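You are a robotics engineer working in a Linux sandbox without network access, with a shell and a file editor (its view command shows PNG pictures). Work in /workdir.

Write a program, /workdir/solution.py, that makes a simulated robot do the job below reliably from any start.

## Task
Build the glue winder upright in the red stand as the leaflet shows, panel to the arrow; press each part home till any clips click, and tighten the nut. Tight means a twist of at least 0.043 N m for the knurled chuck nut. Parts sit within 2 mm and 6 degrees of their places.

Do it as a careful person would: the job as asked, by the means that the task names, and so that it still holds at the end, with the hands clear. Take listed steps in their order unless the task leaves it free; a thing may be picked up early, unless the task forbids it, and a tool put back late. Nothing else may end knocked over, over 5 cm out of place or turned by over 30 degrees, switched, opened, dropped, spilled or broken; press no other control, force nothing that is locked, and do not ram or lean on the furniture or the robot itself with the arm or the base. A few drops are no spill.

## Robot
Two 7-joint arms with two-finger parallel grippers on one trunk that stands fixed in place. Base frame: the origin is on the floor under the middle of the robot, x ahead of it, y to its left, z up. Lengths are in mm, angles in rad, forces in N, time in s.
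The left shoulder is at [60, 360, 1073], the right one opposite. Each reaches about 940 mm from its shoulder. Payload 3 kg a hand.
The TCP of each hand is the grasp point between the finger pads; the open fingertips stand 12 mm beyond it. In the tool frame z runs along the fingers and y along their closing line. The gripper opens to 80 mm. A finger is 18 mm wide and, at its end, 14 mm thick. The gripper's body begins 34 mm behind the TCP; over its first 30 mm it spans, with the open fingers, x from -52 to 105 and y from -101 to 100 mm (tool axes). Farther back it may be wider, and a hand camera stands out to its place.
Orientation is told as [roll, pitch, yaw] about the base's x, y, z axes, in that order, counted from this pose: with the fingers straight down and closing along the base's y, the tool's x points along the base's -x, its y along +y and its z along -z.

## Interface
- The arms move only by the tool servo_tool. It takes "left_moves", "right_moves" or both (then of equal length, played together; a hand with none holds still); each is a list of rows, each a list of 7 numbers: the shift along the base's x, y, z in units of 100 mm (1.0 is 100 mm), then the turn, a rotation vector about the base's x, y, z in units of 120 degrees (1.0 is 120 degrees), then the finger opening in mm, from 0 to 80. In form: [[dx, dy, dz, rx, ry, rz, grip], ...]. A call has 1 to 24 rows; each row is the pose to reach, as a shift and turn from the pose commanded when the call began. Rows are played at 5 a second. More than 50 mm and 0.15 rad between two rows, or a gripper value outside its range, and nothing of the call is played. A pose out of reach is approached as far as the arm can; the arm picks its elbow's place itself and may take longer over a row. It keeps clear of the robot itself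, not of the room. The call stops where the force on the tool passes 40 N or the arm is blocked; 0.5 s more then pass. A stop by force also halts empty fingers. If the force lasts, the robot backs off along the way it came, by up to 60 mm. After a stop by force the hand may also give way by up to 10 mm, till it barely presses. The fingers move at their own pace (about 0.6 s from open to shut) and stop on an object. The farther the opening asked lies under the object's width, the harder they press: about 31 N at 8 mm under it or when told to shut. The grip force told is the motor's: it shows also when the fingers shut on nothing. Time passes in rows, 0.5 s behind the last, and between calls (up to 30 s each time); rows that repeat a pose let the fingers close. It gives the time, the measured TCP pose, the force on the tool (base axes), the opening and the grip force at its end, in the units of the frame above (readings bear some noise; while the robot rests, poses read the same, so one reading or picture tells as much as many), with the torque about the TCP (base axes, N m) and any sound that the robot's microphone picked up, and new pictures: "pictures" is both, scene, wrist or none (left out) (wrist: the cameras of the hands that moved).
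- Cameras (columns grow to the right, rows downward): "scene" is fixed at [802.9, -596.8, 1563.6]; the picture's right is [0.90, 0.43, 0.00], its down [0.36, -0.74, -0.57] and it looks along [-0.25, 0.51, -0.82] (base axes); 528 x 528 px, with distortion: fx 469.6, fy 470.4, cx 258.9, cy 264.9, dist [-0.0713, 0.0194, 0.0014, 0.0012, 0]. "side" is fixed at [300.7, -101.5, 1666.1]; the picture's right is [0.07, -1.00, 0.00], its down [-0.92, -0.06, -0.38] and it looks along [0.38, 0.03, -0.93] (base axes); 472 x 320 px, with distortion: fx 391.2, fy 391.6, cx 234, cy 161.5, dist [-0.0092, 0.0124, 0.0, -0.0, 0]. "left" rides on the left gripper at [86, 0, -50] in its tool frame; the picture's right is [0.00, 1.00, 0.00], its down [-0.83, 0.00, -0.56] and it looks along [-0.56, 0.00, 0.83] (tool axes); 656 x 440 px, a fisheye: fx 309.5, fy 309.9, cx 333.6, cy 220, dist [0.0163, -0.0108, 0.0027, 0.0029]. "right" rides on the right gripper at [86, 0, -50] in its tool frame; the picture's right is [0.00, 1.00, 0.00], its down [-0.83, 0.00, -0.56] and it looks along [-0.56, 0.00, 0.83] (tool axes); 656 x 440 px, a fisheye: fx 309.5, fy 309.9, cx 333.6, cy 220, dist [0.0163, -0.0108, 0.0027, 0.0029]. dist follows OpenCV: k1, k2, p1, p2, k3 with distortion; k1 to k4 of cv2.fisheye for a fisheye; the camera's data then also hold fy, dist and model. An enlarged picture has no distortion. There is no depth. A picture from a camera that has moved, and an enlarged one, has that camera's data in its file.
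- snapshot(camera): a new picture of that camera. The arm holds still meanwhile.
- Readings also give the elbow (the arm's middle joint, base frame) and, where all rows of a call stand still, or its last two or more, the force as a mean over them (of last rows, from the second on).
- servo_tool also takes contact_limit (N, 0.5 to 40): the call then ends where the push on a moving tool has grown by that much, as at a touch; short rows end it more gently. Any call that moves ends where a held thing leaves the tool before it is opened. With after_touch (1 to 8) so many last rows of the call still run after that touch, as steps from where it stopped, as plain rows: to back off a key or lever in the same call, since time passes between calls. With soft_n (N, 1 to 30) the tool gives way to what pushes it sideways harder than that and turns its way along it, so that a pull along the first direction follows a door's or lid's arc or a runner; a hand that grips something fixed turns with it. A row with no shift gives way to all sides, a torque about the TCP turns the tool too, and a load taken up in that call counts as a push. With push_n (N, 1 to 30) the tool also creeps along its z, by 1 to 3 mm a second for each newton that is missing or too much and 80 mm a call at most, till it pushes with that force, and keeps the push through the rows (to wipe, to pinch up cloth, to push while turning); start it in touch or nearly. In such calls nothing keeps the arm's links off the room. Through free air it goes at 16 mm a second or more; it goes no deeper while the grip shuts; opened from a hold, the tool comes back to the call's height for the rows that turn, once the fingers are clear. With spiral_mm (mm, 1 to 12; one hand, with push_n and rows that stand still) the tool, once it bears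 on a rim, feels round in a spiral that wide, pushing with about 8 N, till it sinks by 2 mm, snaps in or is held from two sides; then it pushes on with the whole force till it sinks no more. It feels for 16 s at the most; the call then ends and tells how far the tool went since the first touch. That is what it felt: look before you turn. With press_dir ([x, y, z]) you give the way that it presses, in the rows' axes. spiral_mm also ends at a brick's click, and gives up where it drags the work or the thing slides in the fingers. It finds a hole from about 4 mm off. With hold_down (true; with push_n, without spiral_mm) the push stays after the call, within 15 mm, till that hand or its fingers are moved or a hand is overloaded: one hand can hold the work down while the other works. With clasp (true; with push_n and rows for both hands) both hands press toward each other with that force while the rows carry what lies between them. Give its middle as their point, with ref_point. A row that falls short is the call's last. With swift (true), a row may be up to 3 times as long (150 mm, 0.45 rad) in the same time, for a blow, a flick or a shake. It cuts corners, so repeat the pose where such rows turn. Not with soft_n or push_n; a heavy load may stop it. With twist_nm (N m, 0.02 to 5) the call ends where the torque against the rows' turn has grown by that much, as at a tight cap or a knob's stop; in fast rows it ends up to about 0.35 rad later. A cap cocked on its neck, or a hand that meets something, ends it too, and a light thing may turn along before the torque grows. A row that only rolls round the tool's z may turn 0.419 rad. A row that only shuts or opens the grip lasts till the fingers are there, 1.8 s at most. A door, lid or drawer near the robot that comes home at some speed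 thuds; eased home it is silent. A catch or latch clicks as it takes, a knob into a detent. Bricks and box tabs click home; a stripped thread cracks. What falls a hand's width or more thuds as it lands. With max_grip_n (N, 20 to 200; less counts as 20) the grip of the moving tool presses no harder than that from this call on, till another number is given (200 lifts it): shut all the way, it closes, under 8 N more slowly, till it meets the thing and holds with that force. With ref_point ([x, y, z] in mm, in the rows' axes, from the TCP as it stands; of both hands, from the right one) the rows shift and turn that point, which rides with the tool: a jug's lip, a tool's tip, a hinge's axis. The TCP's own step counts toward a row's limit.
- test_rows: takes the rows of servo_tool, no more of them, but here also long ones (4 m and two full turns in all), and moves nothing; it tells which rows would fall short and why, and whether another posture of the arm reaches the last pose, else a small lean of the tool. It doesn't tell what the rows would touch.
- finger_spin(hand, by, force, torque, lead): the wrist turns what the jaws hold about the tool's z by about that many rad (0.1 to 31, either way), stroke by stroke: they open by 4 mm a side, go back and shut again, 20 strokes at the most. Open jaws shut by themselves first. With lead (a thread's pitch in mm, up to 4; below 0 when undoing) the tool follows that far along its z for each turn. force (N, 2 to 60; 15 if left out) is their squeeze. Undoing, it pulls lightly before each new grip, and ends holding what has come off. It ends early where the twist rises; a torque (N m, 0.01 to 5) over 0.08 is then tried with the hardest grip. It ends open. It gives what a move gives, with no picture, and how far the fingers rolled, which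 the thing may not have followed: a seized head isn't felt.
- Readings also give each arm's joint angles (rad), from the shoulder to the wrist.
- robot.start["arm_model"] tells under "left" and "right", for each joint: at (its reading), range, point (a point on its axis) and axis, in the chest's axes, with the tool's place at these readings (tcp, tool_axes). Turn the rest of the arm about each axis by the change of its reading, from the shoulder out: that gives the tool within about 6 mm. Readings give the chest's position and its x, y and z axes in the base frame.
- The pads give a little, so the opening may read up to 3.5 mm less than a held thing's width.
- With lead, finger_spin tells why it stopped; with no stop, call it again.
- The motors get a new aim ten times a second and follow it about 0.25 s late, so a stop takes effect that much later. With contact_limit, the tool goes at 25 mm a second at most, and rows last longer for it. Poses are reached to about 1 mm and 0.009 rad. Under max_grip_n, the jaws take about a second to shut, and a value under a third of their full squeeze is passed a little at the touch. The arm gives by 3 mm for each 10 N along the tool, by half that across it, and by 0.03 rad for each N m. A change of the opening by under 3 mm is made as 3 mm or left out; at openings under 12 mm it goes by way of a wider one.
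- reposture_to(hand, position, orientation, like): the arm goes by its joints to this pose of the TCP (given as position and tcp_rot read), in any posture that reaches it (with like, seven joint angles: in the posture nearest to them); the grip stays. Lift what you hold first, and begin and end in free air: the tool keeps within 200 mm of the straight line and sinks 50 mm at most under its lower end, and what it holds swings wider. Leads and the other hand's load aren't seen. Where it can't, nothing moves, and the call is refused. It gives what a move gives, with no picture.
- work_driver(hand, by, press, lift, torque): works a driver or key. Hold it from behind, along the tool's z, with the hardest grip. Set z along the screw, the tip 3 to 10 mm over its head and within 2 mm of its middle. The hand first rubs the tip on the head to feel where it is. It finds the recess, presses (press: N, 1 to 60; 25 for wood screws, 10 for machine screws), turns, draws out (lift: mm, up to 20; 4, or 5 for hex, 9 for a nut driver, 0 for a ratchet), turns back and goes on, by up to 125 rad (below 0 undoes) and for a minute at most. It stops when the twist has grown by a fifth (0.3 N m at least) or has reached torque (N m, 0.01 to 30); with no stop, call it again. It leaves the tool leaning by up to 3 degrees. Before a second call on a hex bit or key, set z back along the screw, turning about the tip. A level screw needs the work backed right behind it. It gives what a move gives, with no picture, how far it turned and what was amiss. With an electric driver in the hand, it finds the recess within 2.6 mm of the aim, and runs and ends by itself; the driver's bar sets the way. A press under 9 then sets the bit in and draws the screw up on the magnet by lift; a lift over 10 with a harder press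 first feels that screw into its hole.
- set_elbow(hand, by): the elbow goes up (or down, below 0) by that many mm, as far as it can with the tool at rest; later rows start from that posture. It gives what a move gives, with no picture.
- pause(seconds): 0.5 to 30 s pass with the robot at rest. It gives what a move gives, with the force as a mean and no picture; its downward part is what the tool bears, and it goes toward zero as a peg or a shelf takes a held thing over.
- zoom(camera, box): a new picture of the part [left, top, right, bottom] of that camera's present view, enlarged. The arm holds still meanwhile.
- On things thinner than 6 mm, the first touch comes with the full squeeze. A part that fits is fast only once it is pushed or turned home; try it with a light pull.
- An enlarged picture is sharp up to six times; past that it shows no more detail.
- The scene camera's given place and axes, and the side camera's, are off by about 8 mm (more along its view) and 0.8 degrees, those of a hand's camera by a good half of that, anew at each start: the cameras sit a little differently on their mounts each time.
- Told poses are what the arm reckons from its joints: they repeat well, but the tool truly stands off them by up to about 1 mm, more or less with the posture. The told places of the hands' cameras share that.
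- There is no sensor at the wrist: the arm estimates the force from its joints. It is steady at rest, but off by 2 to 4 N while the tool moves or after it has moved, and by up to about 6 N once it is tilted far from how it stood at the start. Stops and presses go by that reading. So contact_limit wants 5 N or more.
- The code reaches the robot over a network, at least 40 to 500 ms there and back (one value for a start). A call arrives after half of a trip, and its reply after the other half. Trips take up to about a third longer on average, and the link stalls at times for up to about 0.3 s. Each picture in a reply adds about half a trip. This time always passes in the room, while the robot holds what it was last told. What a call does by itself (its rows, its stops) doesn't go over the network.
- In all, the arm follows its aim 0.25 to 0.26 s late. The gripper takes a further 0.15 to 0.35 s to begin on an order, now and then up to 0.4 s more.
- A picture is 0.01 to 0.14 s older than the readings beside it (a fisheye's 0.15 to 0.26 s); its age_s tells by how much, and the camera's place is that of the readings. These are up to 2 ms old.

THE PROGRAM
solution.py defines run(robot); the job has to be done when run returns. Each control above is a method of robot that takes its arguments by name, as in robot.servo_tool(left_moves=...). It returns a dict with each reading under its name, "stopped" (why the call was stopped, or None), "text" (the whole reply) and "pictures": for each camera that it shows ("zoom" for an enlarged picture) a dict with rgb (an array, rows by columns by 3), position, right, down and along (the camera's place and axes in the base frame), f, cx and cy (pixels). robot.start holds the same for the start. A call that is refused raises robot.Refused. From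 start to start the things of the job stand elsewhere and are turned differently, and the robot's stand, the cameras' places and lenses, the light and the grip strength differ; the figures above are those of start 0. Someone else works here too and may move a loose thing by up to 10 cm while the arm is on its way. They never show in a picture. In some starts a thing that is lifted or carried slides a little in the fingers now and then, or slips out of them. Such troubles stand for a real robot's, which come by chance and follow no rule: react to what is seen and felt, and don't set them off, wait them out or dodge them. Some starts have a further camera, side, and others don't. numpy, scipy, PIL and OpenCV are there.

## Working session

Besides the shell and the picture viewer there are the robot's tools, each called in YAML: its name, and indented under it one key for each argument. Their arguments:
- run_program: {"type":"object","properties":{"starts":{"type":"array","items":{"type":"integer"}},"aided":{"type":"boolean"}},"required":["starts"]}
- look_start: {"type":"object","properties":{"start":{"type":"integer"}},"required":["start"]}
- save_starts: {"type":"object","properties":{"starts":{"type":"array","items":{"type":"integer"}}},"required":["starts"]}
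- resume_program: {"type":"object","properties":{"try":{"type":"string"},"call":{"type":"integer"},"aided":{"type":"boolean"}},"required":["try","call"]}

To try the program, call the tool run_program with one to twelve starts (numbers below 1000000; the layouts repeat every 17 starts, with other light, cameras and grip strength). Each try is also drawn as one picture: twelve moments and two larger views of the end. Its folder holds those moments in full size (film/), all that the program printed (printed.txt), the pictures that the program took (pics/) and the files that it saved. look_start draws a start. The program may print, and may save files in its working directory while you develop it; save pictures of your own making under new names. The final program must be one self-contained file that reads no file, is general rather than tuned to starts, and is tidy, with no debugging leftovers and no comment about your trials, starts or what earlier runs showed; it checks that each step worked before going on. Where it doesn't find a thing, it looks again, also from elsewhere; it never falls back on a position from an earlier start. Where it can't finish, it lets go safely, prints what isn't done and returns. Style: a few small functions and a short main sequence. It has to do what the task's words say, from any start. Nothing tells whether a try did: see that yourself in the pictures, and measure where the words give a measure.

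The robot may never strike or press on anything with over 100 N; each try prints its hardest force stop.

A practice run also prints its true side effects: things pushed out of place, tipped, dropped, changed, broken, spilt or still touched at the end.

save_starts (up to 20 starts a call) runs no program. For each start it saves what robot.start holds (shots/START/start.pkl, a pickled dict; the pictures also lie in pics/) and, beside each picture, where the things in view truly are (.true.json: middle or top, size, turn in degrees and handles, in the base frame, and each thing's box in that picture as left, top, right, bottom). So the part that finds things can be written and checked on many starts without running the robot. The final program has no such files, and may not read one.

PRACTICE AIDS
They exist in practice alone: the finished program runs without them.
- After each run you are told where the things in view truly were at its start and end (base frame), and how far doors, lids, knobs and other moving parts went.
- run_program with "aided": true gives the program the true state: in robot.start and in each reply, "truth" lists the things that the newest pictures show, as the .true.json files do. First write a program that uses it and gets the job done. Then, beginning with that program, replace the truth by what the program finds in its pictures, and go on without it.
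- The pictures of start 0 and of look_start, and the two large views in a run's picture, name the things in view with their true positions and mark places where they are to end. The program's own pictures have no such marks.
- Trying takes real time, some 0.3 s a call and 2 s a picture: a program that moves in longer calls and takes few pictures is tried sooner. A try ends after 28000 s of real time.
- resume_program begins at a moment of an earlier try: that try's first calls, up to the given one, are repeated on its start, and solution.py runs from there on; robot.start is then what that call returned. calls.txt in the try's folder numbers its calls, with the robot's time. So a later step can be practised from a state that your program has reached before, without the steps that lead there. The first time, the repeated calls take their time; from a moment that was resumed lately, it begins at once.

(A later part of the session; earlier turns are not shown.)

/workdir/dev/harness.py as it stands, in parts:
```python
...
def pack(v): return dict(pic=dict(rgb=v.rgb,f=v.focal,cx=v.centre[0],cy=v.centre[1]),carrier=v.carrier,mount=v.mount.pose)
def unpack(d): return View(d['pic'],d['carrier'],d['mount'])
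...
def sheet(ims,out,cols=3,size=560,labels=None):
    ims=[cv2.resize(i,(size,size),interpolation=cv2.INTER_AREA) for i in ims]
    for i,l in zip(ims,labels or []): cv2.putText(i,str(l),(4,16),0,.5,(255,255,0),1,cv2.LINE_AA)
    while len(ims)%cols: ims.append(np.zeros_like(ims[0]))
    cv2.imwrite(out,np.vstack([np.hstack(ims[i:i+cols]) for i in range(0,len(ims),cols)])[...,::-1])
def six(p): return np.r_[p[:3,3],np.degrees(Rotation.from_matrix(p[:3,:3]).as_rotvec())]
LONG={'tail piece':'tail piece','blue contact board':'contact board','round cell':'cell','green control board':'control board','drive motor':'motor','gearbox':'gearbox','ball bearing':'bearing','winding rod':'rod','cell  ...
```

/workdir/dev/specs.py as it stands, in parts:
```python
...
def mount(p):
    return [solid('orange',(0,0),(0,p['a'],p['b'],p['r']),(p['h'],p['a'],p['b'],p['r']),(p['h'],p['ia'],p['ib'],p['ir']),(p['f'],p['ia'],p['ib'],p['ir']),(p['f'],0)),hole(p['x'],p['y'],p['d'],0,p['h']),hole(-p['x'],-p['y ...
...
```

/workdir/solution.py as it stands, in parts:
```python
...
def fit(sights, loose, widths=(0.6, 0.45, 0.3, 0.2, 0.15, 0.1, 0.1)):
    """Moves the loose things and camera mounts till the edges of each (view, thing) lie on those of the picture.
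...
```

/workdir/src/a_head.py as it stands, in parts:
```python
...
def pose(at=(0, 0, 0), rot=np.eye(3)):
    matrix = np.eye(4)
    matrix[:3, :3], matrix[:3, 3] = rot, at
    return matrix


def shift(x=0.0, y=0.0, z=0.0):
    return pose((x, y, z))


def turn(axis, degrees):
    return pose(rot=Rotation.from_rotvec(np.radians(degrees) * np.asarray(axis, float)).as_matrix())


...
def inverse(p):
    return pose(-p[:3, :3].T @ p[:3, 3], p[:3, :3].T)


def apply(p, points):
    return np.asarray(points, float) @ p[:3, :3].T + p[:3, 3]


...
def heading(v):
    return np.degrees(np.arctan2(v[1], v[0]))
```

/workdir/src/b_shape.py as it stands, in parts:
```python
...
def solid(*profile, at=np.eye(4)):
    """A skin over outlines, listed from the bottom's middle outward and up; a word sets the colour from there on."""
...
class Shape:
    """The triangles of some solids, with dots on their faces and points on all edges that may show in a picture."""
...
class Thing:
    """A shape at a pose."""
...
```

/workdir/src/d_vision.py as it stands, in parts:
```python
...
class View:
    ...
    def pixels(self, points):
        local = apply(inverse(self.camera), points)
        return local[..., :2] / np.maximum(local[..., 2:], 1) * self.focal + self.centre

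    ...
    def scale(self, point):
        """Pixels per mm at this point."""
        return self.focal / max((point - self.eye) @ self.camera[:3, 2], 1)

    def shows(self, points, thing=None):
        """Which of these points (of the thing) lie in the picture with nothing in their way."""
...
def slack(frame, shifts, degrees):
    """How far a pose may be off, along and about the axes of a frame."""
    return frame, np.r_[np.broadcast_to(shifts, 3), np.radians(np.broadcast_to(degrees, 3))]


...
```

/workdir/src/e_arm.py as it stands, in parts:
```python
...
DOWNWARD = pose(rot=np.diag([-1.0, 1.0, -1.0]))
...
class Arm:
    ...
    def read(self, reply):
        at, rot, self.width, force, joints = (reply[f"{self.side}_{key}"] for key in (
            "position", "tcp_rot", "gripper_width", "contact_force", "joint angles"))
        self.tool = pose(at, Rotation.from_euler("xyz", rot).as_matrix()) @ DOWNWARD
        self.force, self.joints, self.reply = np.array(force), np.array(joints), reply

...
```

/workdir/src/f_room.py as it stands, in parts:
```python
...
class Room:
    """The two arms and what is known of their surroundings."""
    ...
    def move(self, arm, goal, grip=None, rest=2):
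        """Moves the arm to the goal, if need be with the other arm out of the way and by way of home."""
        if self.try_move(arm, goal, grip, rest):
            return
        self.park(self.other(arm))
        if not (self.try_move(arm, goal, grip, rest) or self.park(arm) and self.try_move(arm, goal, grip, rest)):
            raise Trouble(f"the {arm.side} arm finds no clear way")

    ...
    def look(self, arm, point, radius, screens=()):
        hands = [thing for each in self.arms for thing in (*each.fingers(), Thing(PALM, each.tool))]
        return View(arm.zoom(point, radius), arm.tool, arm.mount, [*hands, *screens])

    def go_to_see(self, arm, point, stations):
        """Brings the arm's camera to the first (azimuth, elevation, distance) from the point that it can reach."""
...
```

```bash
cd /workdir && cat dev/harness.py dev/e2.py dev/det1.py dev/cal1.py dev/lib.py dev/mk.sh dev/stands.py summ.py; ls runs runs/005_start0 | head -80
```

```text
import pickle, time, os, sys
np.set_printoptions(precision=2, suppress=True, linewidth=170)
def truth(o):
    t=o.get('truth'); t=t['things'] if isinstance(t,dict) else t
    return {x['name']:x for x in t or []}
_vi=View.__init__
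def _init(s,picture,*a,**k): _vi(s,picture,*a,**k); s.rgb=picture['rgb']
View.__init__=_init
def pack(v): return dict(pic=dict(rgb=v.rgb,f=v.focal,cx=v.centre[0],cy=v.centre[1]),carrier=v.carrier,mount=v.mount.pose)
def unpack(d): return View(d['pic'],d['carrier'],d['mount'])
def draw(view,things,scale=1):
    im=view.rgb.copy()
    if scale!=1: im=cv2.resize(im,None,fx=scale,fy=scale,interpolation=cv2.INTER_CUBIC)
    for t,col in zip(things,itertools.cycle([(255,0,255),(255,255,0),(0,255,255)])):
        ids,w=view.edges(t); u=(view.pixels(apply(t.pose,t.shape.points[ids]))+.5)*scale-.5
        for p in u: cv2.circle(im,(int(p[0]*16),int(p[1]*16)),14,col,-1,cv2.LINE_AA,4)
    return np.ascontiguousarray(im[::-1,::-1] if view.camera[2,1]>0 else im)
def sheet(ims,out,cols=3,size=560,labels=None):
    ims=[cv2.resize(i,(size,size),interpolation=cv2.INTER_AREA) for i in ims]
    for i,l in zip(ims,labels or []): cv2.putText(i,str(l),(4,16),0,.5,(255,255,0),1,cv2.LINE_AA)
    while len(ims)%cols: ims.append(np.zeros_like(ims[0]))
    cv2.imwrite(out,np.vstack([np.hstack(ims[i:i+cols]) for i in range(0,len(ims),cols)])[...,::-1])
def six(p): return np.r_[p[:3,3],np.degrees(Rotation.from_matrix(p[:3,:3]).as_rotvec())]
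LONG={'tail piece':'tail piece','blue contact board':'contact board','round cell':'cell','green control board':'control board','drive motor':'motor','gearbox':'gearbox','ball bearing':'bearing','winding rod':'rod','cell sleeve':'cell sleeve','motor mount':'motor mount','tool housing':'housing','nose piece':'nose piece','chuck body':'chuck body','knurled chuck nut':'nut','collet':'collet'}
def run(robot):
    t0=time.time()
    room=Room(robot); key=int(os.getcwd().split('start')[-1])%17
    S=pose([*STANDS[key][0],740])@turn(Z,STANDS[key][1])
    room.things['leaflet']=Thing(Shape(block((-230,0,0),(900,2,330)),spacing=50,dots=2000),S@shift(0,165,0)@turn(X,-36))
    room.things['stand']=Thing(STAND,S)
    out=dict(fingers=[],stand=[],tiles=[],close=[],S=S,key=key,joints=[],truth={},wide=[],start=robot.start)
    zoom=robot.zoom
    def z2(**k):
        o=zoom(**k); out['truth'].update(truth(o)); return o
    robot.zoom=z2
    for arm in room.arms:
        for r in (150,400): out['wide'].append((arm.side,pack(room.look(arm,S[:3,3]+(40,-50,0),r))))
    for arm in room.arms: room.park(arm)
    for arm in room.arms:
        az0=heading(S[:3,3]-arm.chain.points[0])
        for g,st in zip((70,50,30),([(az0,60,330),(az0,50,380)],[(az0+d,45,260) for d in(70,55,40,25,10)],[(az0-d,e,240) for e in (70,55) for d in (70,55,40,25,10)])):
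            if room.go_to_see(arm,S[:3,3]+(0,0,12),st):
                out['stand'].append((arm.side,pack(room.look(arm,S[:3,3]+(0,0,12),65))))
                arm.set_grip(g); arm.play([arm.tool],rest=0)
                out['fingers'].append((arm.side,arm.width,pack(room.look(arm,apply(arm.tool,(0,0,0)),g/2+32))))
        tiles=[apply(S,(x,y,0)) for i,x in enumerate((-240,-80,80,240)) for y in (-150,-10,130)[::(-1)**i]]
        for c in tiles:
            if min(room.arms,key=lambda a:np.linalg.norm(a.chain.points[0]-c)) is not arm: continue
            az=heading(c-arm.chain.points[0])
            if not room.go_to_see(arm,c,[(az+d,e,330) for e in (62,52,72) for d in (0,30,-30)]): print('no view',c); continue
            out['joints'].append((arm.side,arm.tool,arm.joints))
            out['tiles'].append((arm.side,c,pack(room.look(arm,c,135))))
        room.park(arm)
    pickle.dump(out,open('survey.pkl','wb')); print('real',time.time()-t0)
import os; os.environ['OPENBLAS_NUM_THREADS']='1'
exec(open('/workdir/dev/lib.py').read()); cv2.setNumThreads(1)
res=pickle.load(open('dev/cal1.pkl','rb'))
KEY={'tail piece':'black','contact board':'blue','cell sleeve':'white','cell':'green','control board':'green','motor mount':'orange','motor':'steel','gearbox':'gold','bearing':'blue','housing':'steel','nose piece':'black','chuck body':'gold','collet':'copper','rod':'steel','nut':'blue'}
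ROUND=('cell','bearing','chuck body','collet','rod','nut')
RESTS={'cell sleeve':[ON_FRONT],'housing':[ON_FRONT],'chuck body':[ON_FRONT],'cell':[UPRIGHT,ON_FRONT]}
for k in sys.argv[1:]:
    f=f'runs/010_start{k}/survey.pkl'; o=pickle.load(open(f,'rb')); S=res[f,'right'][1]; views=[]
    for s,c,d in o['tiles']:
        v=unpack(d); v.mount.pose=res[f,s][0]; v.screens=[Thing(FINGER,v.carrier@turn(Z,a)@shift(y=40)) for a in(0,180)]+[Thing(STAND,S)]; views.append(v)
    T={LONG[n]:t for n,t in o['truth'].items() if n in LONG}; t0=time.time(); print(f)
    def allowed(p):
        q=apply(inverse(S),p); return abs(q[0])<340 and -260<q[1]<200
    for n,shape in SHAPES.items():
        t1=time.time(); step=360/np.ceil(np.clip(shape.radius,12,36)*2)
        yaws=lambda rest:[0] if n in ROUND and abs(rest[2,2])>.5 else np.arange(0,180 if abs(rest[2,2])>.5 else 360,step)
        if n=='rod': shape=ROD_IN_HOLDER
        found=search(views,shape,KEY[n],RESTS.get(n,[UPRIGHT]),yaws,744,allowed)
        c=np.array(T[n]['centre']); good=[(s,t) for s,t in found if np.linalg.norm(t.middle-c)<10]; bad=[(s,t) for s,t in found if np.linalg.norm(t.middle-c)>=10]
        near=lambda t:min(T,key=lambda m:np.linalg.norm(np.array(T[m]['centre'])-t.middle))
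        g=good[0][0] if good else 0; b=bad[0][0] if bad else 0
        print('  %-14s true %.2f false %.2f'%(n,g,b),good[0][1].middle-c if good else '', (near(bad[0][1]),int(np.linalg.norm(np.array(T[near(bad[0][1])]['centre'])-bad[0][1].middle))) if bad else '','%.1fs'%(time.time()-t1),'<<<<' if g<b+.08 else '')
exec(open('/workdir/dev/lib.py').read())
CAM=pose([86,0,-50],Rotation.from_matrix(np.array([[0,1,0],[-0.8275,0,-0.5615],[-0.5615,0,0.8275]]).T).as_matrix())
def finger_sights(o,side,mount):
    out=[]
    for s,w,d in o['fingers']:
        if s!=side: continue
        v=unpack(d); v.mount=mount; v.carrier=np.eye(4); F=[Thing(FINGER,turn(Z,k)@shift(y=w/2)) for k in(0,180)]; v.screens=[Thing(PALM,np.eye(4))]
        out+=[(v,f) for f in F]
    return out
if __name__=='__main__':
  res={}
  for f in sorted(glob.glob('runs/010_start*/survey.pkl')):
    o=pickle.load(open(f,'rb')); print(f)
    for side in('left','right'):
        t0=time.time(); m=Thing(None,[d for s,w,d in o['fingers'] if s==side][0]['mount'].copy())
        FS=finger_sights(o,side,m); sh=fit(FS,{m:slack(m.pose,4,.6)},(7,3,1.5)); m1=m.pose.copy()
        st=Thing(STAND,o['S'].copy()); SS=[]
        for s,d in o['stand']:
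            if s==side: v=unpack(d); v.mount=m; SS.append((v,st))
        st.pose=max((o['S']@turn(Z,a) for a in(-4,-2,0,2,4)),key=lambda p:SS[0][0].match(Thing(STAND,p),40,.6)[0])
        sh1=fit(SS,{st:slack(st.pose,20,(.1,.1,3))},(40,4,2)); s1=st.pose.copy()
        sh2=fit(SS+FS,{st:slack(st.pose,5,(.1,.1,3)),m:slack(m.pose,4,.6)},(1.5,))
        print(side[0],'m',six(inverse(CAM)@m1),'dm',six(inverse(m1)@m.pose),'S',six(st.pose)[[0,1,2,5]],'F %.2f %.2f'%(sh.mean(),sh2[len(SS):].mean()),sh1,sh2[:len(SS)],'%.1fs'%(time.time()-t0))
        res[f,side]=(m.pose,st.pose)
  pickle.dump(res,open('dev/cal1.pkl','wb'))
import glob
for f in sorted(glob.glob('/workdir/src/[a-x]_*.py'))+['/workdir/dev/harness.py']: exec(compile(open(f).read(),f,'exec'))
#!/bin/bash
cd /workdir; cat src/[a-x]_*.py dev/harness.py "$@" > /workdir/solution.py
STANDS={0: ([665.0, -63.0], -44.0, [506.0, -57.0], [595.0, -139.0]), 1: ([590.0, -73.0], -45.5, [433.0, -62.0], [478.0, -109.0]), 2: ([591.0, -51.0], -45.5, [410.0, -75.0], [557.0, -29.0]), 3: ([600.0, 21.0], -45.0, [433.0, 9.0], [357.0, 136.0]), 4: ([641.0, 8.0], -45.5, [503.0, 9.0], [711.0, 92.0]), 5: ([644.0, 122.0], -45.0, [468.0, 115.0], [717.0, 154.0]), 6: ([662.0, 79.0], -46.0, [503.0, 79.0], [597.0, -92.0]), 7: ([695.0, -44.0], -42.5, [531.0, -56.0], [485.0, -6.0]), 8: ([608.0, -62.0], -43.5, [433.0, -62.0], [630.0, -106.0]), 9: ([627.0, 32.0], -43.5, [480.0, 46.0], [725.0, 149.0]), 10: ([630.0, -119.0], -43.5, [472.0, -131.0], [420.0, 19.0]), 11: ([619.0, 60.0], -46.0, [468.0, 44.0], [542.0, 264.0]), 12: ([675.0, 3.0], -88.0, [569.0, 103.0], [762.0, 222.0]), 13: ([645.0, 19.0], -43.5, [491.0, 19.0], [425.0, -15.0]), 14: ([538.0, -337.0], -90.0, [462.0, -200.0], [602.0, -265.0]), 15: ([622.0, -90.0], -45.5, [433.0, -79.0], [483.0, -66.0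]), 16: ([576.0, -364.0], -89.5, [462.0, -250.0], [444.0, -325.0])}
import json,glob,sys
from collections import defaultdict
T=defaultdict(dict)
for s in range(17):
  for c in ['scene','side','left','right']:
    try: d=json.load(open(f'shots/{s}/pics/000_{c}.true.json'))
    except: continue
    for t in d['things']: T[t['name']].setdefault(s,t)
for n,v in T.items():
  print(n, list(v.values())[0]['size'])
  for s,t in v.items(): print('   ',s,t['centre'],t['yaw'],t['tilt'],t['foot_top_z'], {k:x for k,x in t.items() if k not in('name','centre','size','yaw','tilt','foot_top_z','box')} or '')
runs:
002_start1
003_start2
004_start0
005_start0
006_start0
007_start0
008_start0
009_start0
009_start14
010_start18
010_start19
010_start20
010_start21
010_start22
010_start23
010_start24
010_start25
010_start26
010_start29
010_start31
010_start33

runs/005_start0:
calls.txt
film
film.png
panel01.png
panel02.png
panel03.png
panel04.png
panel05.png
panel06.png
panel07.png
panel08.png
panel09.png
panel10.png
panel11.png
panel12.png
panel13.png
panel14.png
panel15.png
panel16.png
panel17.png
panel18.png
pics
printed.txt
solution.py
```

View /workdir/start0/pics/000_scene.png

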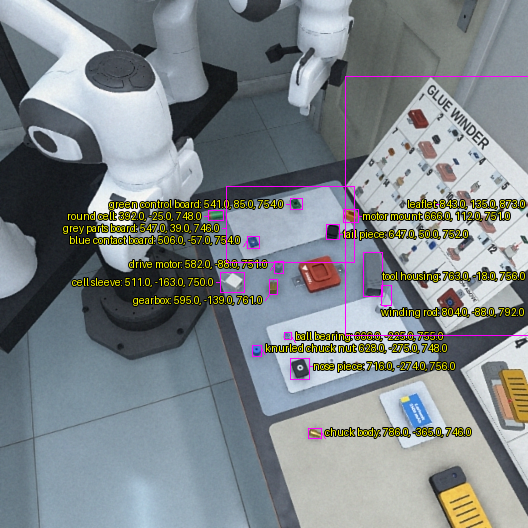

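```bash
cd /workdir && python3 -c "
import cv2,numpy as np
ims=[cv2.resize(cv2.imread(f'runs/005_start0/panel{i:02d}.png'),(330,330)) for i in range(1,19)]
cv2.imwrite('pics/panels.png',np.vstack([np.hstack(ims[i:i+6]) for i in range(0,18,6)]))
"; python3 summ.py | awk '/^[a-z]/{print}' 
```

```text
tail piece [32.0, 26.0, 14.0]
blue contact board [25.0, 19.0, 3.0]
round cell [16.0, 16.0, 34.0]
green control board [27.0, 19.0, 3.0]
drive motor [15.0, 12.0, 23.0]
gearbox [19.0, 15.0, 43.0]
ball bearing [13.0, 13.0, 5.0]
winding rod [2.0, 2.0, 94.0]
cell sleeve [25.0, 19.0, 42.0]
motor mount [27.0, 19.0, 14.0]
tool housing [32.0, 26.0, 90.0]
nose piece [32.0, 26.0, 11.0]
chuck body [13.0, 13.0, 19.0]
knurled chuck nut [16.0, 16.0, 16.0]
grey parts board [140.0, 260.0, 13.0]
leaflet [420.0, 193.0, 265.0]
collet [6.0, 6.0, 13.0]
new battery [56.0, 36.0, 6.0]
```

View /workdir/pics/panels.png

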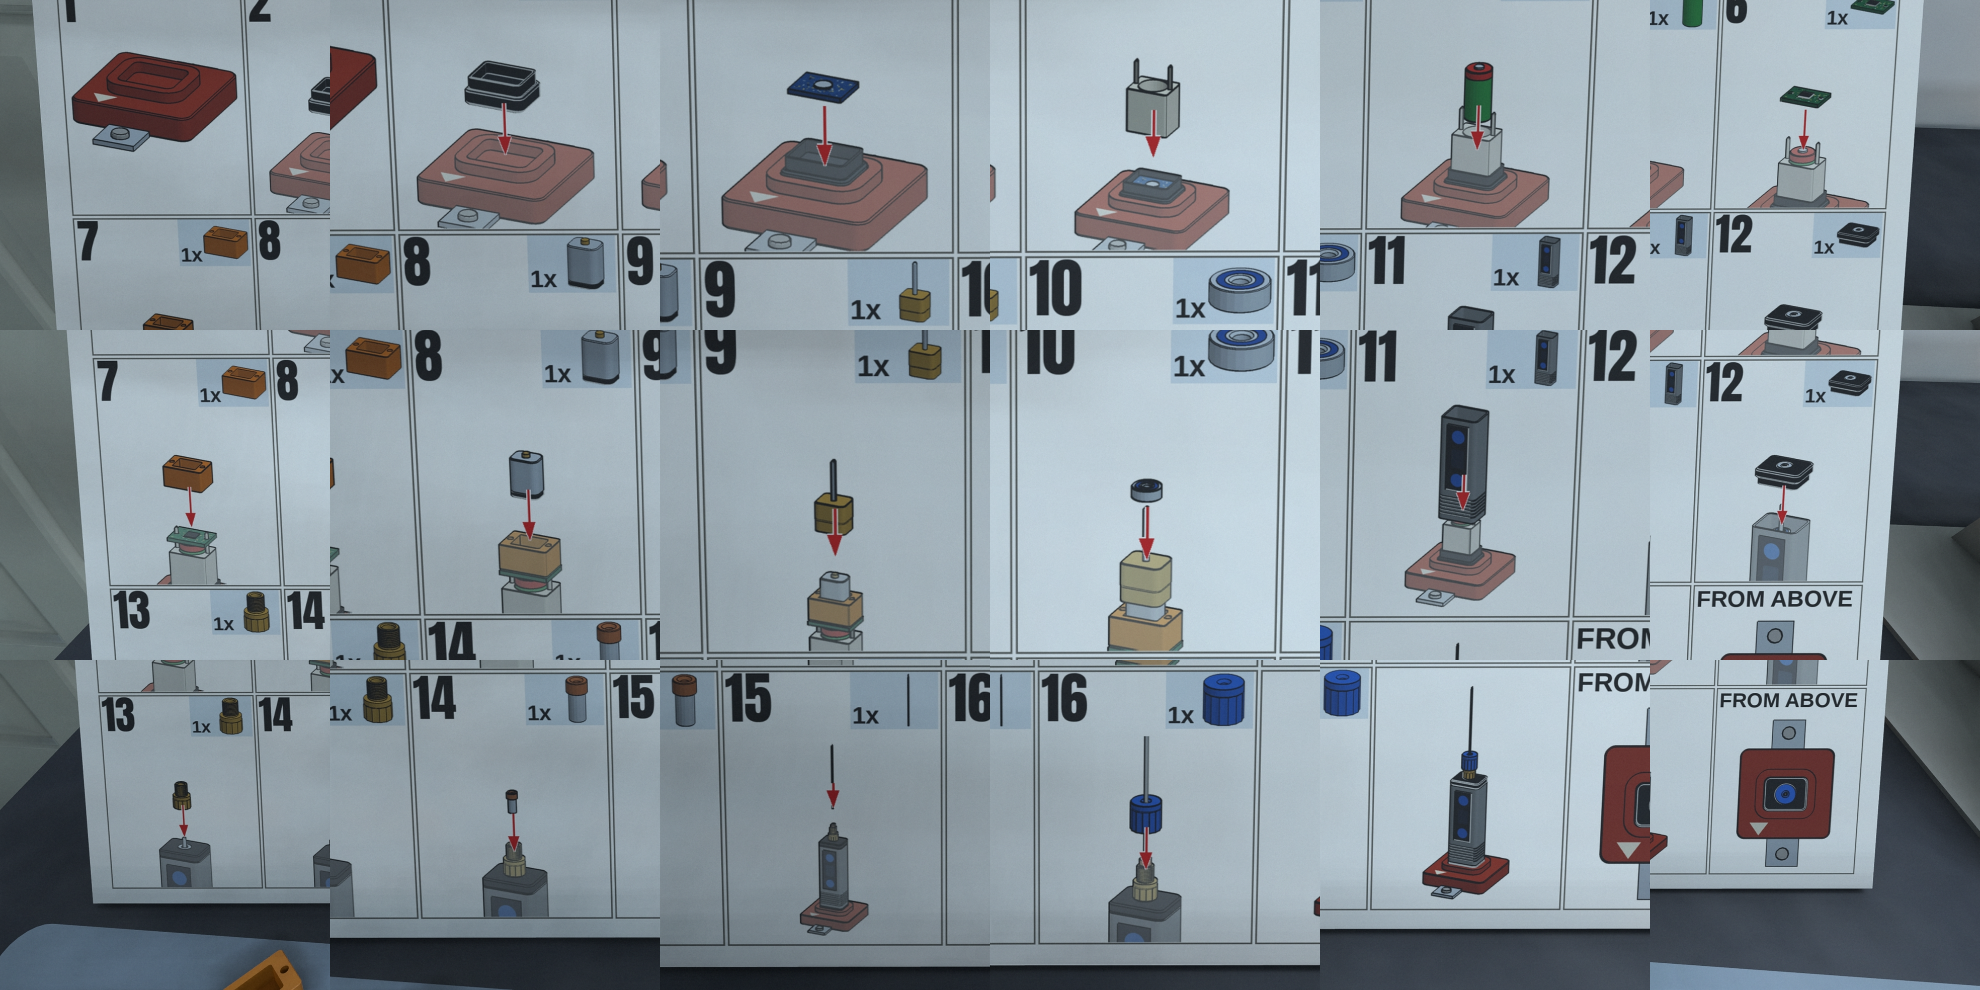

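```bash
cd /workdir && cat > dev/crop1.py <<'EOF'
exec(open('/workdir/dev/lib.py').read())
res=pickle.load(open('dev/cal1.pkl','rb')); name=sys.argv[1]; R=float(sys.argv[2]); ims=[];labs=[]
for f in sorted(glob.glob('runs/010_start*/survey.pkl')):
    o=pickle.load(open(f,'rb')); T={LONG[n]:t for n,t in o['truth'].items() if n in LONG}
    if name not in T: continue
    c=np.array(T[name]['centre']); best=None
    for s,cc,d in o['tiles']:
        v=unpack(d); v.mount.pose=res[f,s][0]; u=v.pixels(c); e=np.abs(u-np.array(v.rgb.shape[1::-1])/2).max()
        if best is None or e<best[0]: best=(e,v,u)
    e,v,u=best; r=R*v.scale(c)
    M=np.array([[200/r,0,200-u[0]*200/r],[0,200/r,200-u[1]*200/r]])
    ims.append(cv2.warpAffine(v.rgb,M,(400,400),flags=cv2.INTER_CUBIC)); labs.append(f[14:16]+' y%.0f t%.0f'%(T[name]['yaw'],T[name]['tilt']))
print(v.rgb.shape)
sheet(ims,'pics/crop.png',4,400,labs)
EOF
python3 dev/crop1.py housing 60
```

```text
(656, 656, 3)
```

View /workdir/pics/crop.png

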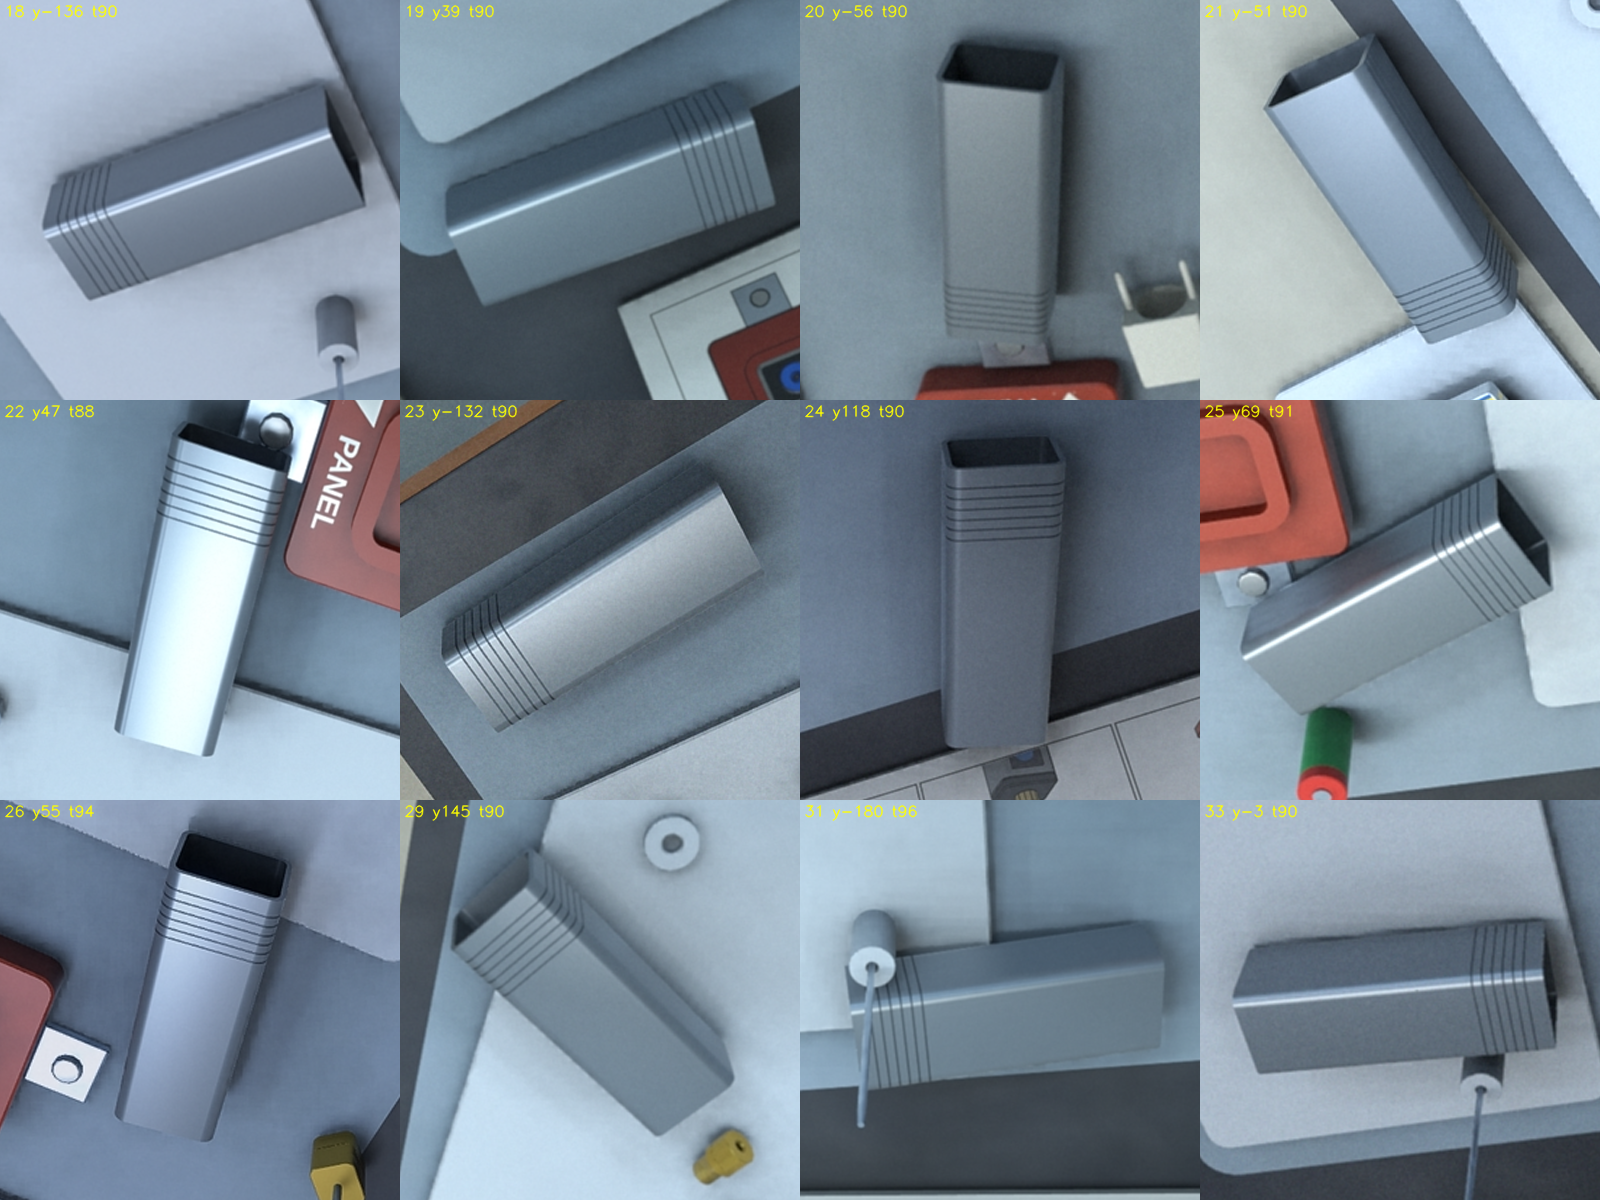

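```bash
cd /workdir && cat > dev/rib.py <<'EOF'
exec(open('/workdir/dev/lib.py').read())
res=pickle.load(open('dev/cal1.pkl','rb')); name='housing'
plain=Shape(solid("steel",(0,28.8,22.8,2.5),(0,32,26,4),(90,32,26,4),(90,28.8,22.8,2.5),"black",(0,28.8,22.8,2.5)))
for k in (18,22,24,26,25,23,21):
    f=f'runs/010_start{k}/survey.pkl'
    o=pickle.load(open(f,'rb')); t={LONG[n]:t for n,t in o['truth'].items() if n in LONG}[name]
    th=Thing(plain,pose(t['centre'])@turn(Z,t['yaw'])@turn(X,t['tilt'])@shift(z=-45)); views=[]
    for s,cc,d in o['tiles']:
        v=unpack(d); v.mount.pose=res[f,s][0]
        if v.shows(th.dots).mean()>.95: views.append(v)
    sh=fit([(v,th) for v in views],{th:slack(pose(th.middle),2,1)},(3,))
    v=views[int(np.argmax(sh))]; zs=np.arange(-2,92,.1)
    pr=np.mean([cv2.remap(v.rgb.astype(np.float32).mean(axis=2),v.pixels(apply(th.pose,np.c_[np.full(len(zs),x),np.full(len(zs),13),zs]))[None].astype(np.float32),None,cv2.INTER_CUBIC)[0] for x in np.arange(-9,9,.5)],axis=0)
    from scipy.signal import find_peaks
    i,p=find_peaks(-pr,prominence=8,width=1); print(k,sh,zs[i],p['widths']/10)
EOF
python3 dev/rib.py; python3 -c "
import cv2
a=cv2.imread('/workdir/runs/005_start0/panel11.png'); print(a.shape); cv2.imwrite('/workdir/pics/p11.png',cv2.resize(a[120:560,180:480],None,fx=2,fy=2,interpolation=cv2.INTER_CUBIC))"
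```

```text
18 [0.58 0.58] [ 5.3  8.3 11.3 14.3 17.2 20.2] [0.75 0.74 0.74 0.74 0.74 0.73]
22 [0.43 0.61 0.51] [ 5.1  8.1 11.1 14.1 17.1 20.1] [0.61 0.62 0.62 0.63 0.63 0.63]
24 [0.63 0.62 0.4  0.45] [ 5.1  6.7  8.1  9.6 11.1 12.7 14.1 17.1 20.1 87.1 90.4] [ 0.72  0.92  0.71  0.88  0.72  0.86  0.72  0.72  0.73 32.09  0.88]
26 [0.45 0.57 0.47] [ 3.9  5.2  6.7  8.2  9.7 11.2 12.7 14.2 15.7 17.2 18.7 20.2] [3.68 0.68 0.99 0.69 0.97 0.69 0.94 0.7  0.91 0.7  0.91 0.71]
25 [0.53 0.51] [ 5.1  8.1 11.1 14.2 17.2 20.2] [0.83 0.84 0.86 0.86 0.87 0.89]
23 [0.51 0.2 ] [ 5.   8.   9.5 11.  12.5 14.  17.  18.5 20. ] [0.69 0.75 0.78 0.75 0.85 0.74 0.73 0.85 0.74]
21 [0.59 0.53] [ 0.7  5.3  8.3 11.3 14.3 17.3 20.3] [1.61 1.63 0.82 0.82 0.81 0.8  0.8 ]
(656, 656, 3)
```

View /workdir/pics/p11.png

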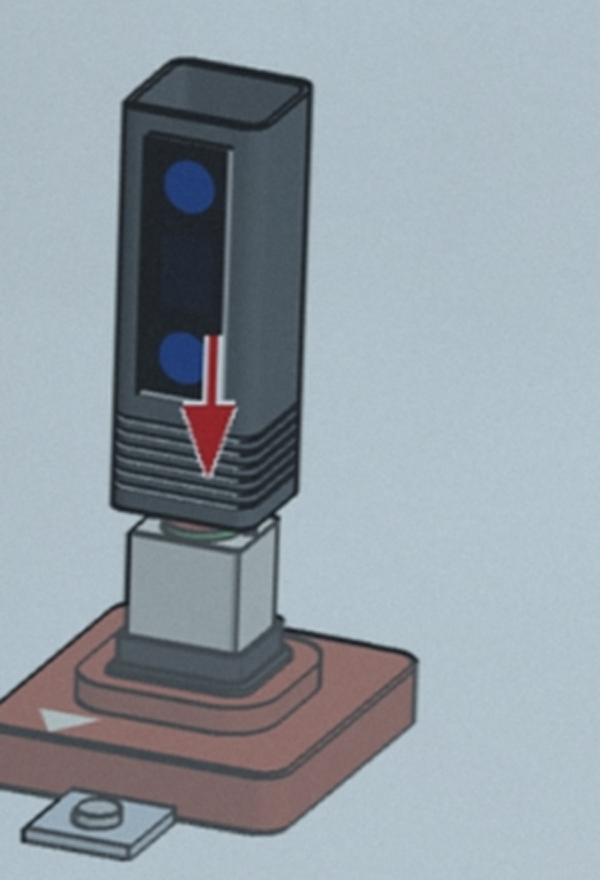

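```bash
cd /workdir && cat > dev/leaf.py <<'EOF'
exec(open('/workdir/dev/lib.py').read())
res=pickle.load(open('dev/cal1.pkl','rb'))
for f in sorted(glob.glob('runs/010_start*/survey.pkl')):
    o=pickle.load(open(f,'rb')); S=res[f,'right'][1]; t=o['truth']['leaflet']
    print(f[14:16],six(S)[[0,1,5]],'leaf',apply(inverse(S),t['centre']),t['size'],'%.1f'%(t['yaw']-heading(S[:3,0])),t['tilt'],[ (n,apply(inverse(S),x['centre']).round(),x['size']) for n,x in o['truth'].items() if n not in LONG and n not in('leaflet','grey parts board')], 'maxy %.0f'%max(apply(inverse(S),x['centre'])[1] for n,x in o['truth'].items() if n in LONG))
m=o['start']['arm_model']['right']; print(np.array(m['range']).T)
EOF
python3 dev/leaf.py; python3 - <<'EOF'
exec(open('/workdir/dev/lib.py').read())
ims=[]
for k in (18,29,31):
    o=pickle.load(open(f'/workdir/runs/010_start{k}/survey.pkl','rb')); ims+=[o['start']['pictures']['scene']['rgb'],o['wide'][1][1]['pic']['rgb'],o['wide'][3][1]['pic']['rgb']]
sheet(ims,'/workdir/pics/crop.png',3,480)
EOF
```

```text
18 [592.81 -63.29 -44.93] leaf [-10.23 285.01 134.1 ] [420.0, 193.0, 265.0] -3.1 0 [('new battery', array([321.,  51.,  16.]), [56.0, 36.0, 6.0])] maxy 139
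19 [593.56 -63.31 -44.94] leaf [-16.92 288.19 133.59] [420.0, 193.0, 265.0] -0.1 0 [('new battery', array([321.,  50.,  15.]), [56.0, 36.0, 6.0])] maxy 150
20 [594.15   7.38 -44.91] leaf [-22.47 300.11 132.73] [420.0, 193.0, 265.0] -4.1 0 [('new battery', array([321.,  49.,  15.]), [56.0, 36.0, 6.0])] maxy 177
21 [664.67   7.47 -45.06] leaf [ -3.68 289.87 132.93] [420.0, 193.0, 265.0] 1.1 0 [] maxy 159
22 [629.59 113.03 -44.98] leaf [  4.12 306.31 133.04] [420.0, 193.0, 265.0] -4.0 0 [] maxy 169
23 [665.33  77.3  -44.86] leaf [ 17.98 301.88 132.24] [420.0, 193.0, 265.0] -1.1 0 [] maxy 113
24 [700.2  -29.48 -45.  ] leaf [  9.99 268.58 133.2 ] [420.0, 193.0, 265.0] 1.0 0 [] maxy 121
25 [594.38 -64.23 -45.15] leaf [ 18.1  278.01 133.07] [420.0, 193.0, 265.0] -4.8 0 [('new battery', array([319.,  52.,  16.]), [56.0, 36.0, 6.0])] maxy 127
26 [629.56  42.38 -45.04] leaf [-48.95 298.41 132.59] [420.0, 193.0, 265.0] 7.0 0 [('new battery', array([319.,  50.,  15.]), [56.0, 36.0, 6.0])] maxy 143
29 [674.93 -15.89 -90.06] leaf [-32.81 290.15 132.99] [420.0, 193.0, 265.0] 12.1 0 [('new battery', array([319.,  50.,  15.]), [56.0, 36.0, 6.0]), ('battery board', array([319.,  50.,   5.]), [100.0, 90.0, 13.0])] maxy 132Traceback (most recent call last):
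  File "/workdir/dev/leaf.py", line 4, in <module>
    o=pickle.load(open(f,'rb')); S=res[f,'right'][1]; t=o['truth']['leaflet']
                                                        ~~~~~~~~~~^^^^^^^^^^^
KeyError: 'leaflet'
```

View /workdir/pics/crop.png

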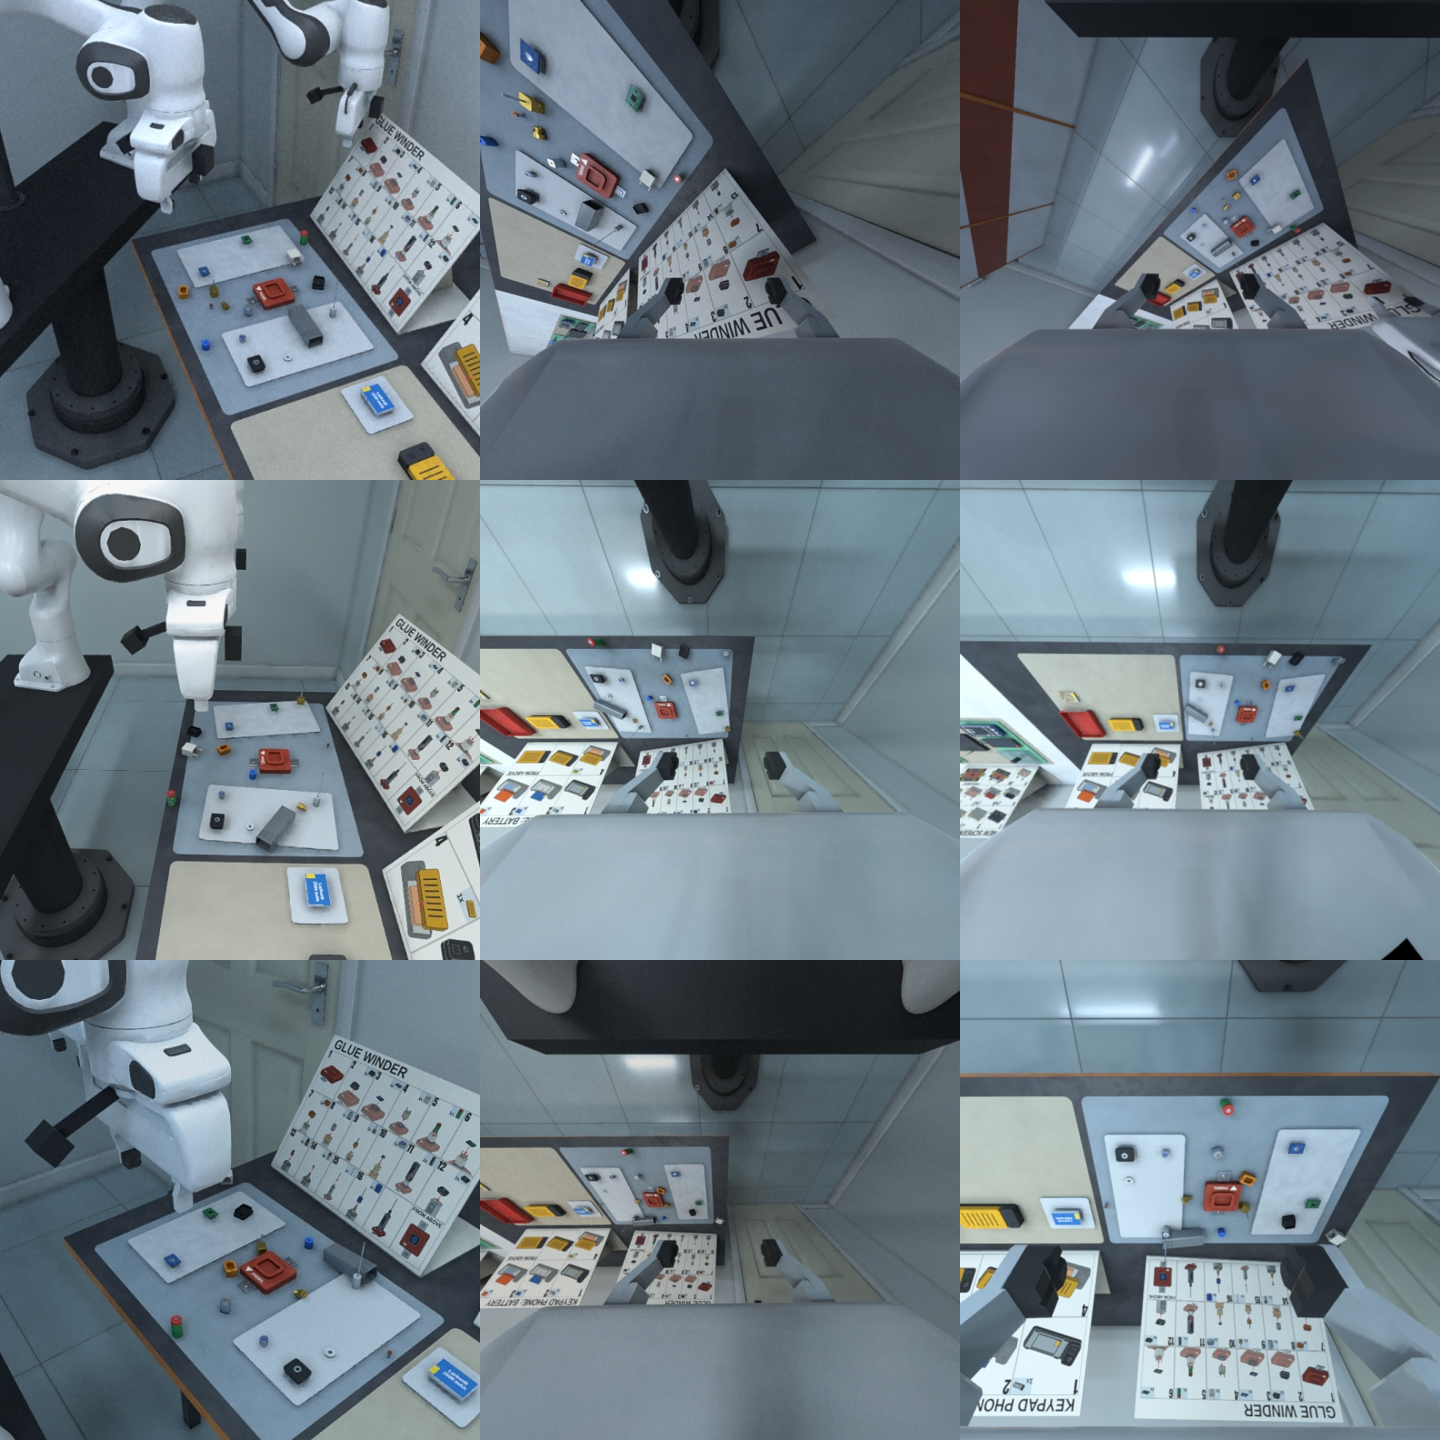

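```bash
cd /workdir && cat > dev/e3.py <<'EOF'
def run(robot):
    room=Room(robot); L,R=room.arms; out=[]
    print(np.array(robot.start['arm_model']['right']['range']).T, R.chain.points, R.chain.axes)
    room.move(R,pose((430,-60,1060))@DOWNWARD,40)
    for az,el,away in((-90,0,420),(-90,20,400),(-50,10,380)):
        c=apply(R.tool,(30,0,-70))
        if not room.go_to_see(L,c,[(az,el,away)]): print('no',az); continue
        v=room.look(L,c,130); out.append((pack(v),R.tool,R.width))
    pickle.dump(out,open('hand.pkl','wb'))
EOF
dev/mk.sh dev/e3.py; python3 - <<'EOF'
exec(open('/workdir/dev/lib.py').read())
import json
res=pickle.load(open('/workdir/dev/cal1.pkl','rb'))
for (f,s),(m,S) in res.items():
    if s!='right': continue
    k=int(f[14:16])%17
    for c in ('scene','side','left','right'):
        try: d=json.load(open(f'/workdir/shots/{k}/pics/000_{c}.true.json'))
        except: continue
        b=[(apply(inverse(S),t['centre']).round(1).tolist(),round(t['yaw']-heading(S[:3,0]))) for t in d['things'] if t['name']=='grey parts board']
        if b: print(k,c,b,[ (t['name'][:7],apply(inverse(S),t['centre']).round().tolist()) for t in d['things'] if t['name'] in('blue contact board','green control board','ball bearing','nose piece','winding rod')]); break
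EOF
```

```text
2 scene [([-155.5, -38.9, 6.6], -1)] [('blue co', [-122.0, -138.0, 14.0]), ('green c', [-190.0, -8.0, 15.0]), ('ball be', [115.0, -113.0, 15.0]), ('winding', [116.0, 81.0, 52.0]), ('nose pi', [185.0, -113.0, 16.0])]
5 scene [([-150.3, -14.5, 5.9], 0)] [('blue co', [-116.0, -113.0, 14.0]), ('green c', [-186.0, 15.0, 14.0]), ('ball be', [115.0, -113.0, 15.0]), ('winding', [115.0, 81.0, 52.0]), ('nose pi', [185.0, -114.0, 15.0])]
6 scene [([-150.7, -14.9, 5.0], 0)] [('blue co', [-116.0, -113.0, 13.0]), ('green c', [-186.0, 15.0, 13.0]), ('ball be', [136.0, -81.0, 13.0]), ('winding', [145.0, 113.0, 51.0]), ('nose pi', [206.0, -84.0, 14.0])]
7 scene [([174.2, -78.3, 12.7], 3)] [('blue co', [-101.0, -138.0, 14.0]), ('green c', [-176.0, -14.0, 14.0]), ('ball be', [145.0, -177.0, 14.0]), ('winding', [135.0, 16.0, 51.0]), ('nose pi', [215.0, -174.0, 14.0])]
8 scene [([165.1, 0.4, 14.2], 3)] [('blue co', [-115.0, -113.0, 15.0]), ('green c', [-186.0, 15.0, 15.0]), ('ball be', [135.0, -99.0, 15.0]), ('winding', [125.0, 94.0, 52.0]), ('nose pi', [205.0, -96.0, 16.0])]
9 scene [([-147.9, -7.1, 5.8], 3)] [('blue co', [-108.0, -103.0, 14.0]), ('green c', [-185.0, 21.0, 14.0]), ('ball be', [99.0, -169.0, 14.0]), ('winding', [100.0, 25.0, 51.0]), ('nose pi', [169.0, -170.0, 15.0])]
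12 scene [([154.2, -19.8, 13.7], -4)] [('blue co', [-119.0, -106.0, 15.0]), ('green c', [-206.0, 11.0, 15.0]), ('ball be', [111.0, -115.0, 15.0]), ('winding', [127.0, 78.0, 52.0]), ('nose pi', [181.0, -121.0, 16.0])]
14 scene [([-149.7, -16.2, 4.2], 0)] [('blue co', [-115.0, -114.0, 12.0]), ('green c', [-185.0, 14.0, 12.0]), ('ball be', [112.0, -105.0, 13.0]), ('winding', [113.0, 89.0, 50.0]), ('nose pi', [182.0, -105.0, 14.0])]
16 scene [([-149.8, -15.7, 6.7], 0)] [('blue co', [-115.0, -114.0, 15.0]), ('green c', [-185.0, 14.0, 15.0]), ('ball be', [134.0, -97.0, 15.0]), ('winding', [132.0, 97.0, 52.0]), ('nose pi', [204.0, -96.0, 16.0])]
```

run_program:
  starts: [0]
  aided: true

```text
start 0: the program ran to its end; ended at 11 s after 7 calls; force stops 0; side effects: none; picture: runs/011_start0/film.png
truly, at the start (base frame, mm): tail piece middle [647.0, 50.0, 752.0], turned -79.0 degrees; blue contact board middle [506.0, -57.0, 754.0], turned -43.0 degrees; round cell middle [392.0, -25.0, 748.0], turned -52.0 degrees; green control board middle [541.0, 85.0, 754.0], turned -43.0 degrees; drive motor middle [582.0, -88.0, 751.0], turned -93.0 degrees; gearbox middle [595.0, -139.0, 761.0], turned -68.0 degrees; ball bearing middle [666.0, -225.0, 755.0], turned -45.0 degrees; winding rod middle [804.0, -88.0, 792.0], turned -45.0 degrees; cell sleeve middle [511.0, -163.0, 750.0], turned -99.0 degrees; motor mount middle [666.0, 112.0, 751.0], turned 6.0 degrees; tool housing middle [763.0, -18.0, 756.0], turned -158.0 degrees; nose piece middle [716.0, -274.0, 756.0], turned -45.0 degrees; chuck body middle [786.0, -365.0, 746.0], turned 10.0 degrees; knurled chuck nut middle [628.0, -275.0, 748.0], turned -78.0 degrees; grey parts board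 middle [547.0, 39.0, 746.0], turned -43.0 degrees; leaflet middle [843.0, 135.0, 873.0], turned -41.0 degrees
truly, at the end (base frame, mm): tail piece middle [647.0, 50.0, 752.0], turned -79.0 degrees; blue contact board middle [506.0, -57.0, 754.0], turned -43.0 degrees; round cell middle [392.0, -25.0, 748.0], turned -52.0 degrees; green control board middle [541.0, 85.0, 754.0], turned -43.0 degrees; drive motor middle [582.0, -88.0, 751.0], turned -93.0 degrees; gearbox middle [595.0, -139.0, 761.0], turned -68.0 degrees; ball bearing middle [666.0, -225.0, 755.0], turned -45.0 degrees; winding rod middle [804.0, -88.0, 792.0], turned -45.0 degrees; cell sleeve middle [511.0, -163.0, 750.0], turned -99.0 degrees; motor mount middle [666.0, 112.0, 751.0], turned 6.0 degrees; tool housing middle [763.0, -18.0, 756.0], turned -158.0 degrees; nose piece middle [716.0, -274.0, 756.0], turned -45.0 degrees; chuck body middle [786.0, -365.0, 746.0], turned 10.0 degrees; knurled chuck nut middle [628.0, -275.0, 748.0], turned -78.0 degrees; grey parts board middle [547.0, 39.0, 746.0], turned -43.0 degrees
[[-2.86 -1.73 -2.86  0.1  -2.86 -0.58 -3.65]
 [ 2.86  1.73  2.86  3.04  2.86  3.12  2.08]] [[  60.14 -360.08 1072.9 ]
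 [  60.14 -360.08 1072.9 ]
 [ -33.65 -369.41 1374.5 ]
 [  43.34 -352.28 1399.  ]
 [ 379.52 -287.85 1206.4 ]
 [ 379.52 -287.85 1206.4 ]
 [ 466.11 -272.21 1099.4 ]] [[ 0.    0.    1.  ]
 [-0.1   1.    0.  ]
 [-0.3  -0.03  0.95]
 [-0.21  0.98 -0.03]
 [ 0.74  0.13 -0.66]
 [-0.18  0.98 -0.  ]
 [-0.   -0.   -1.  ]]
```

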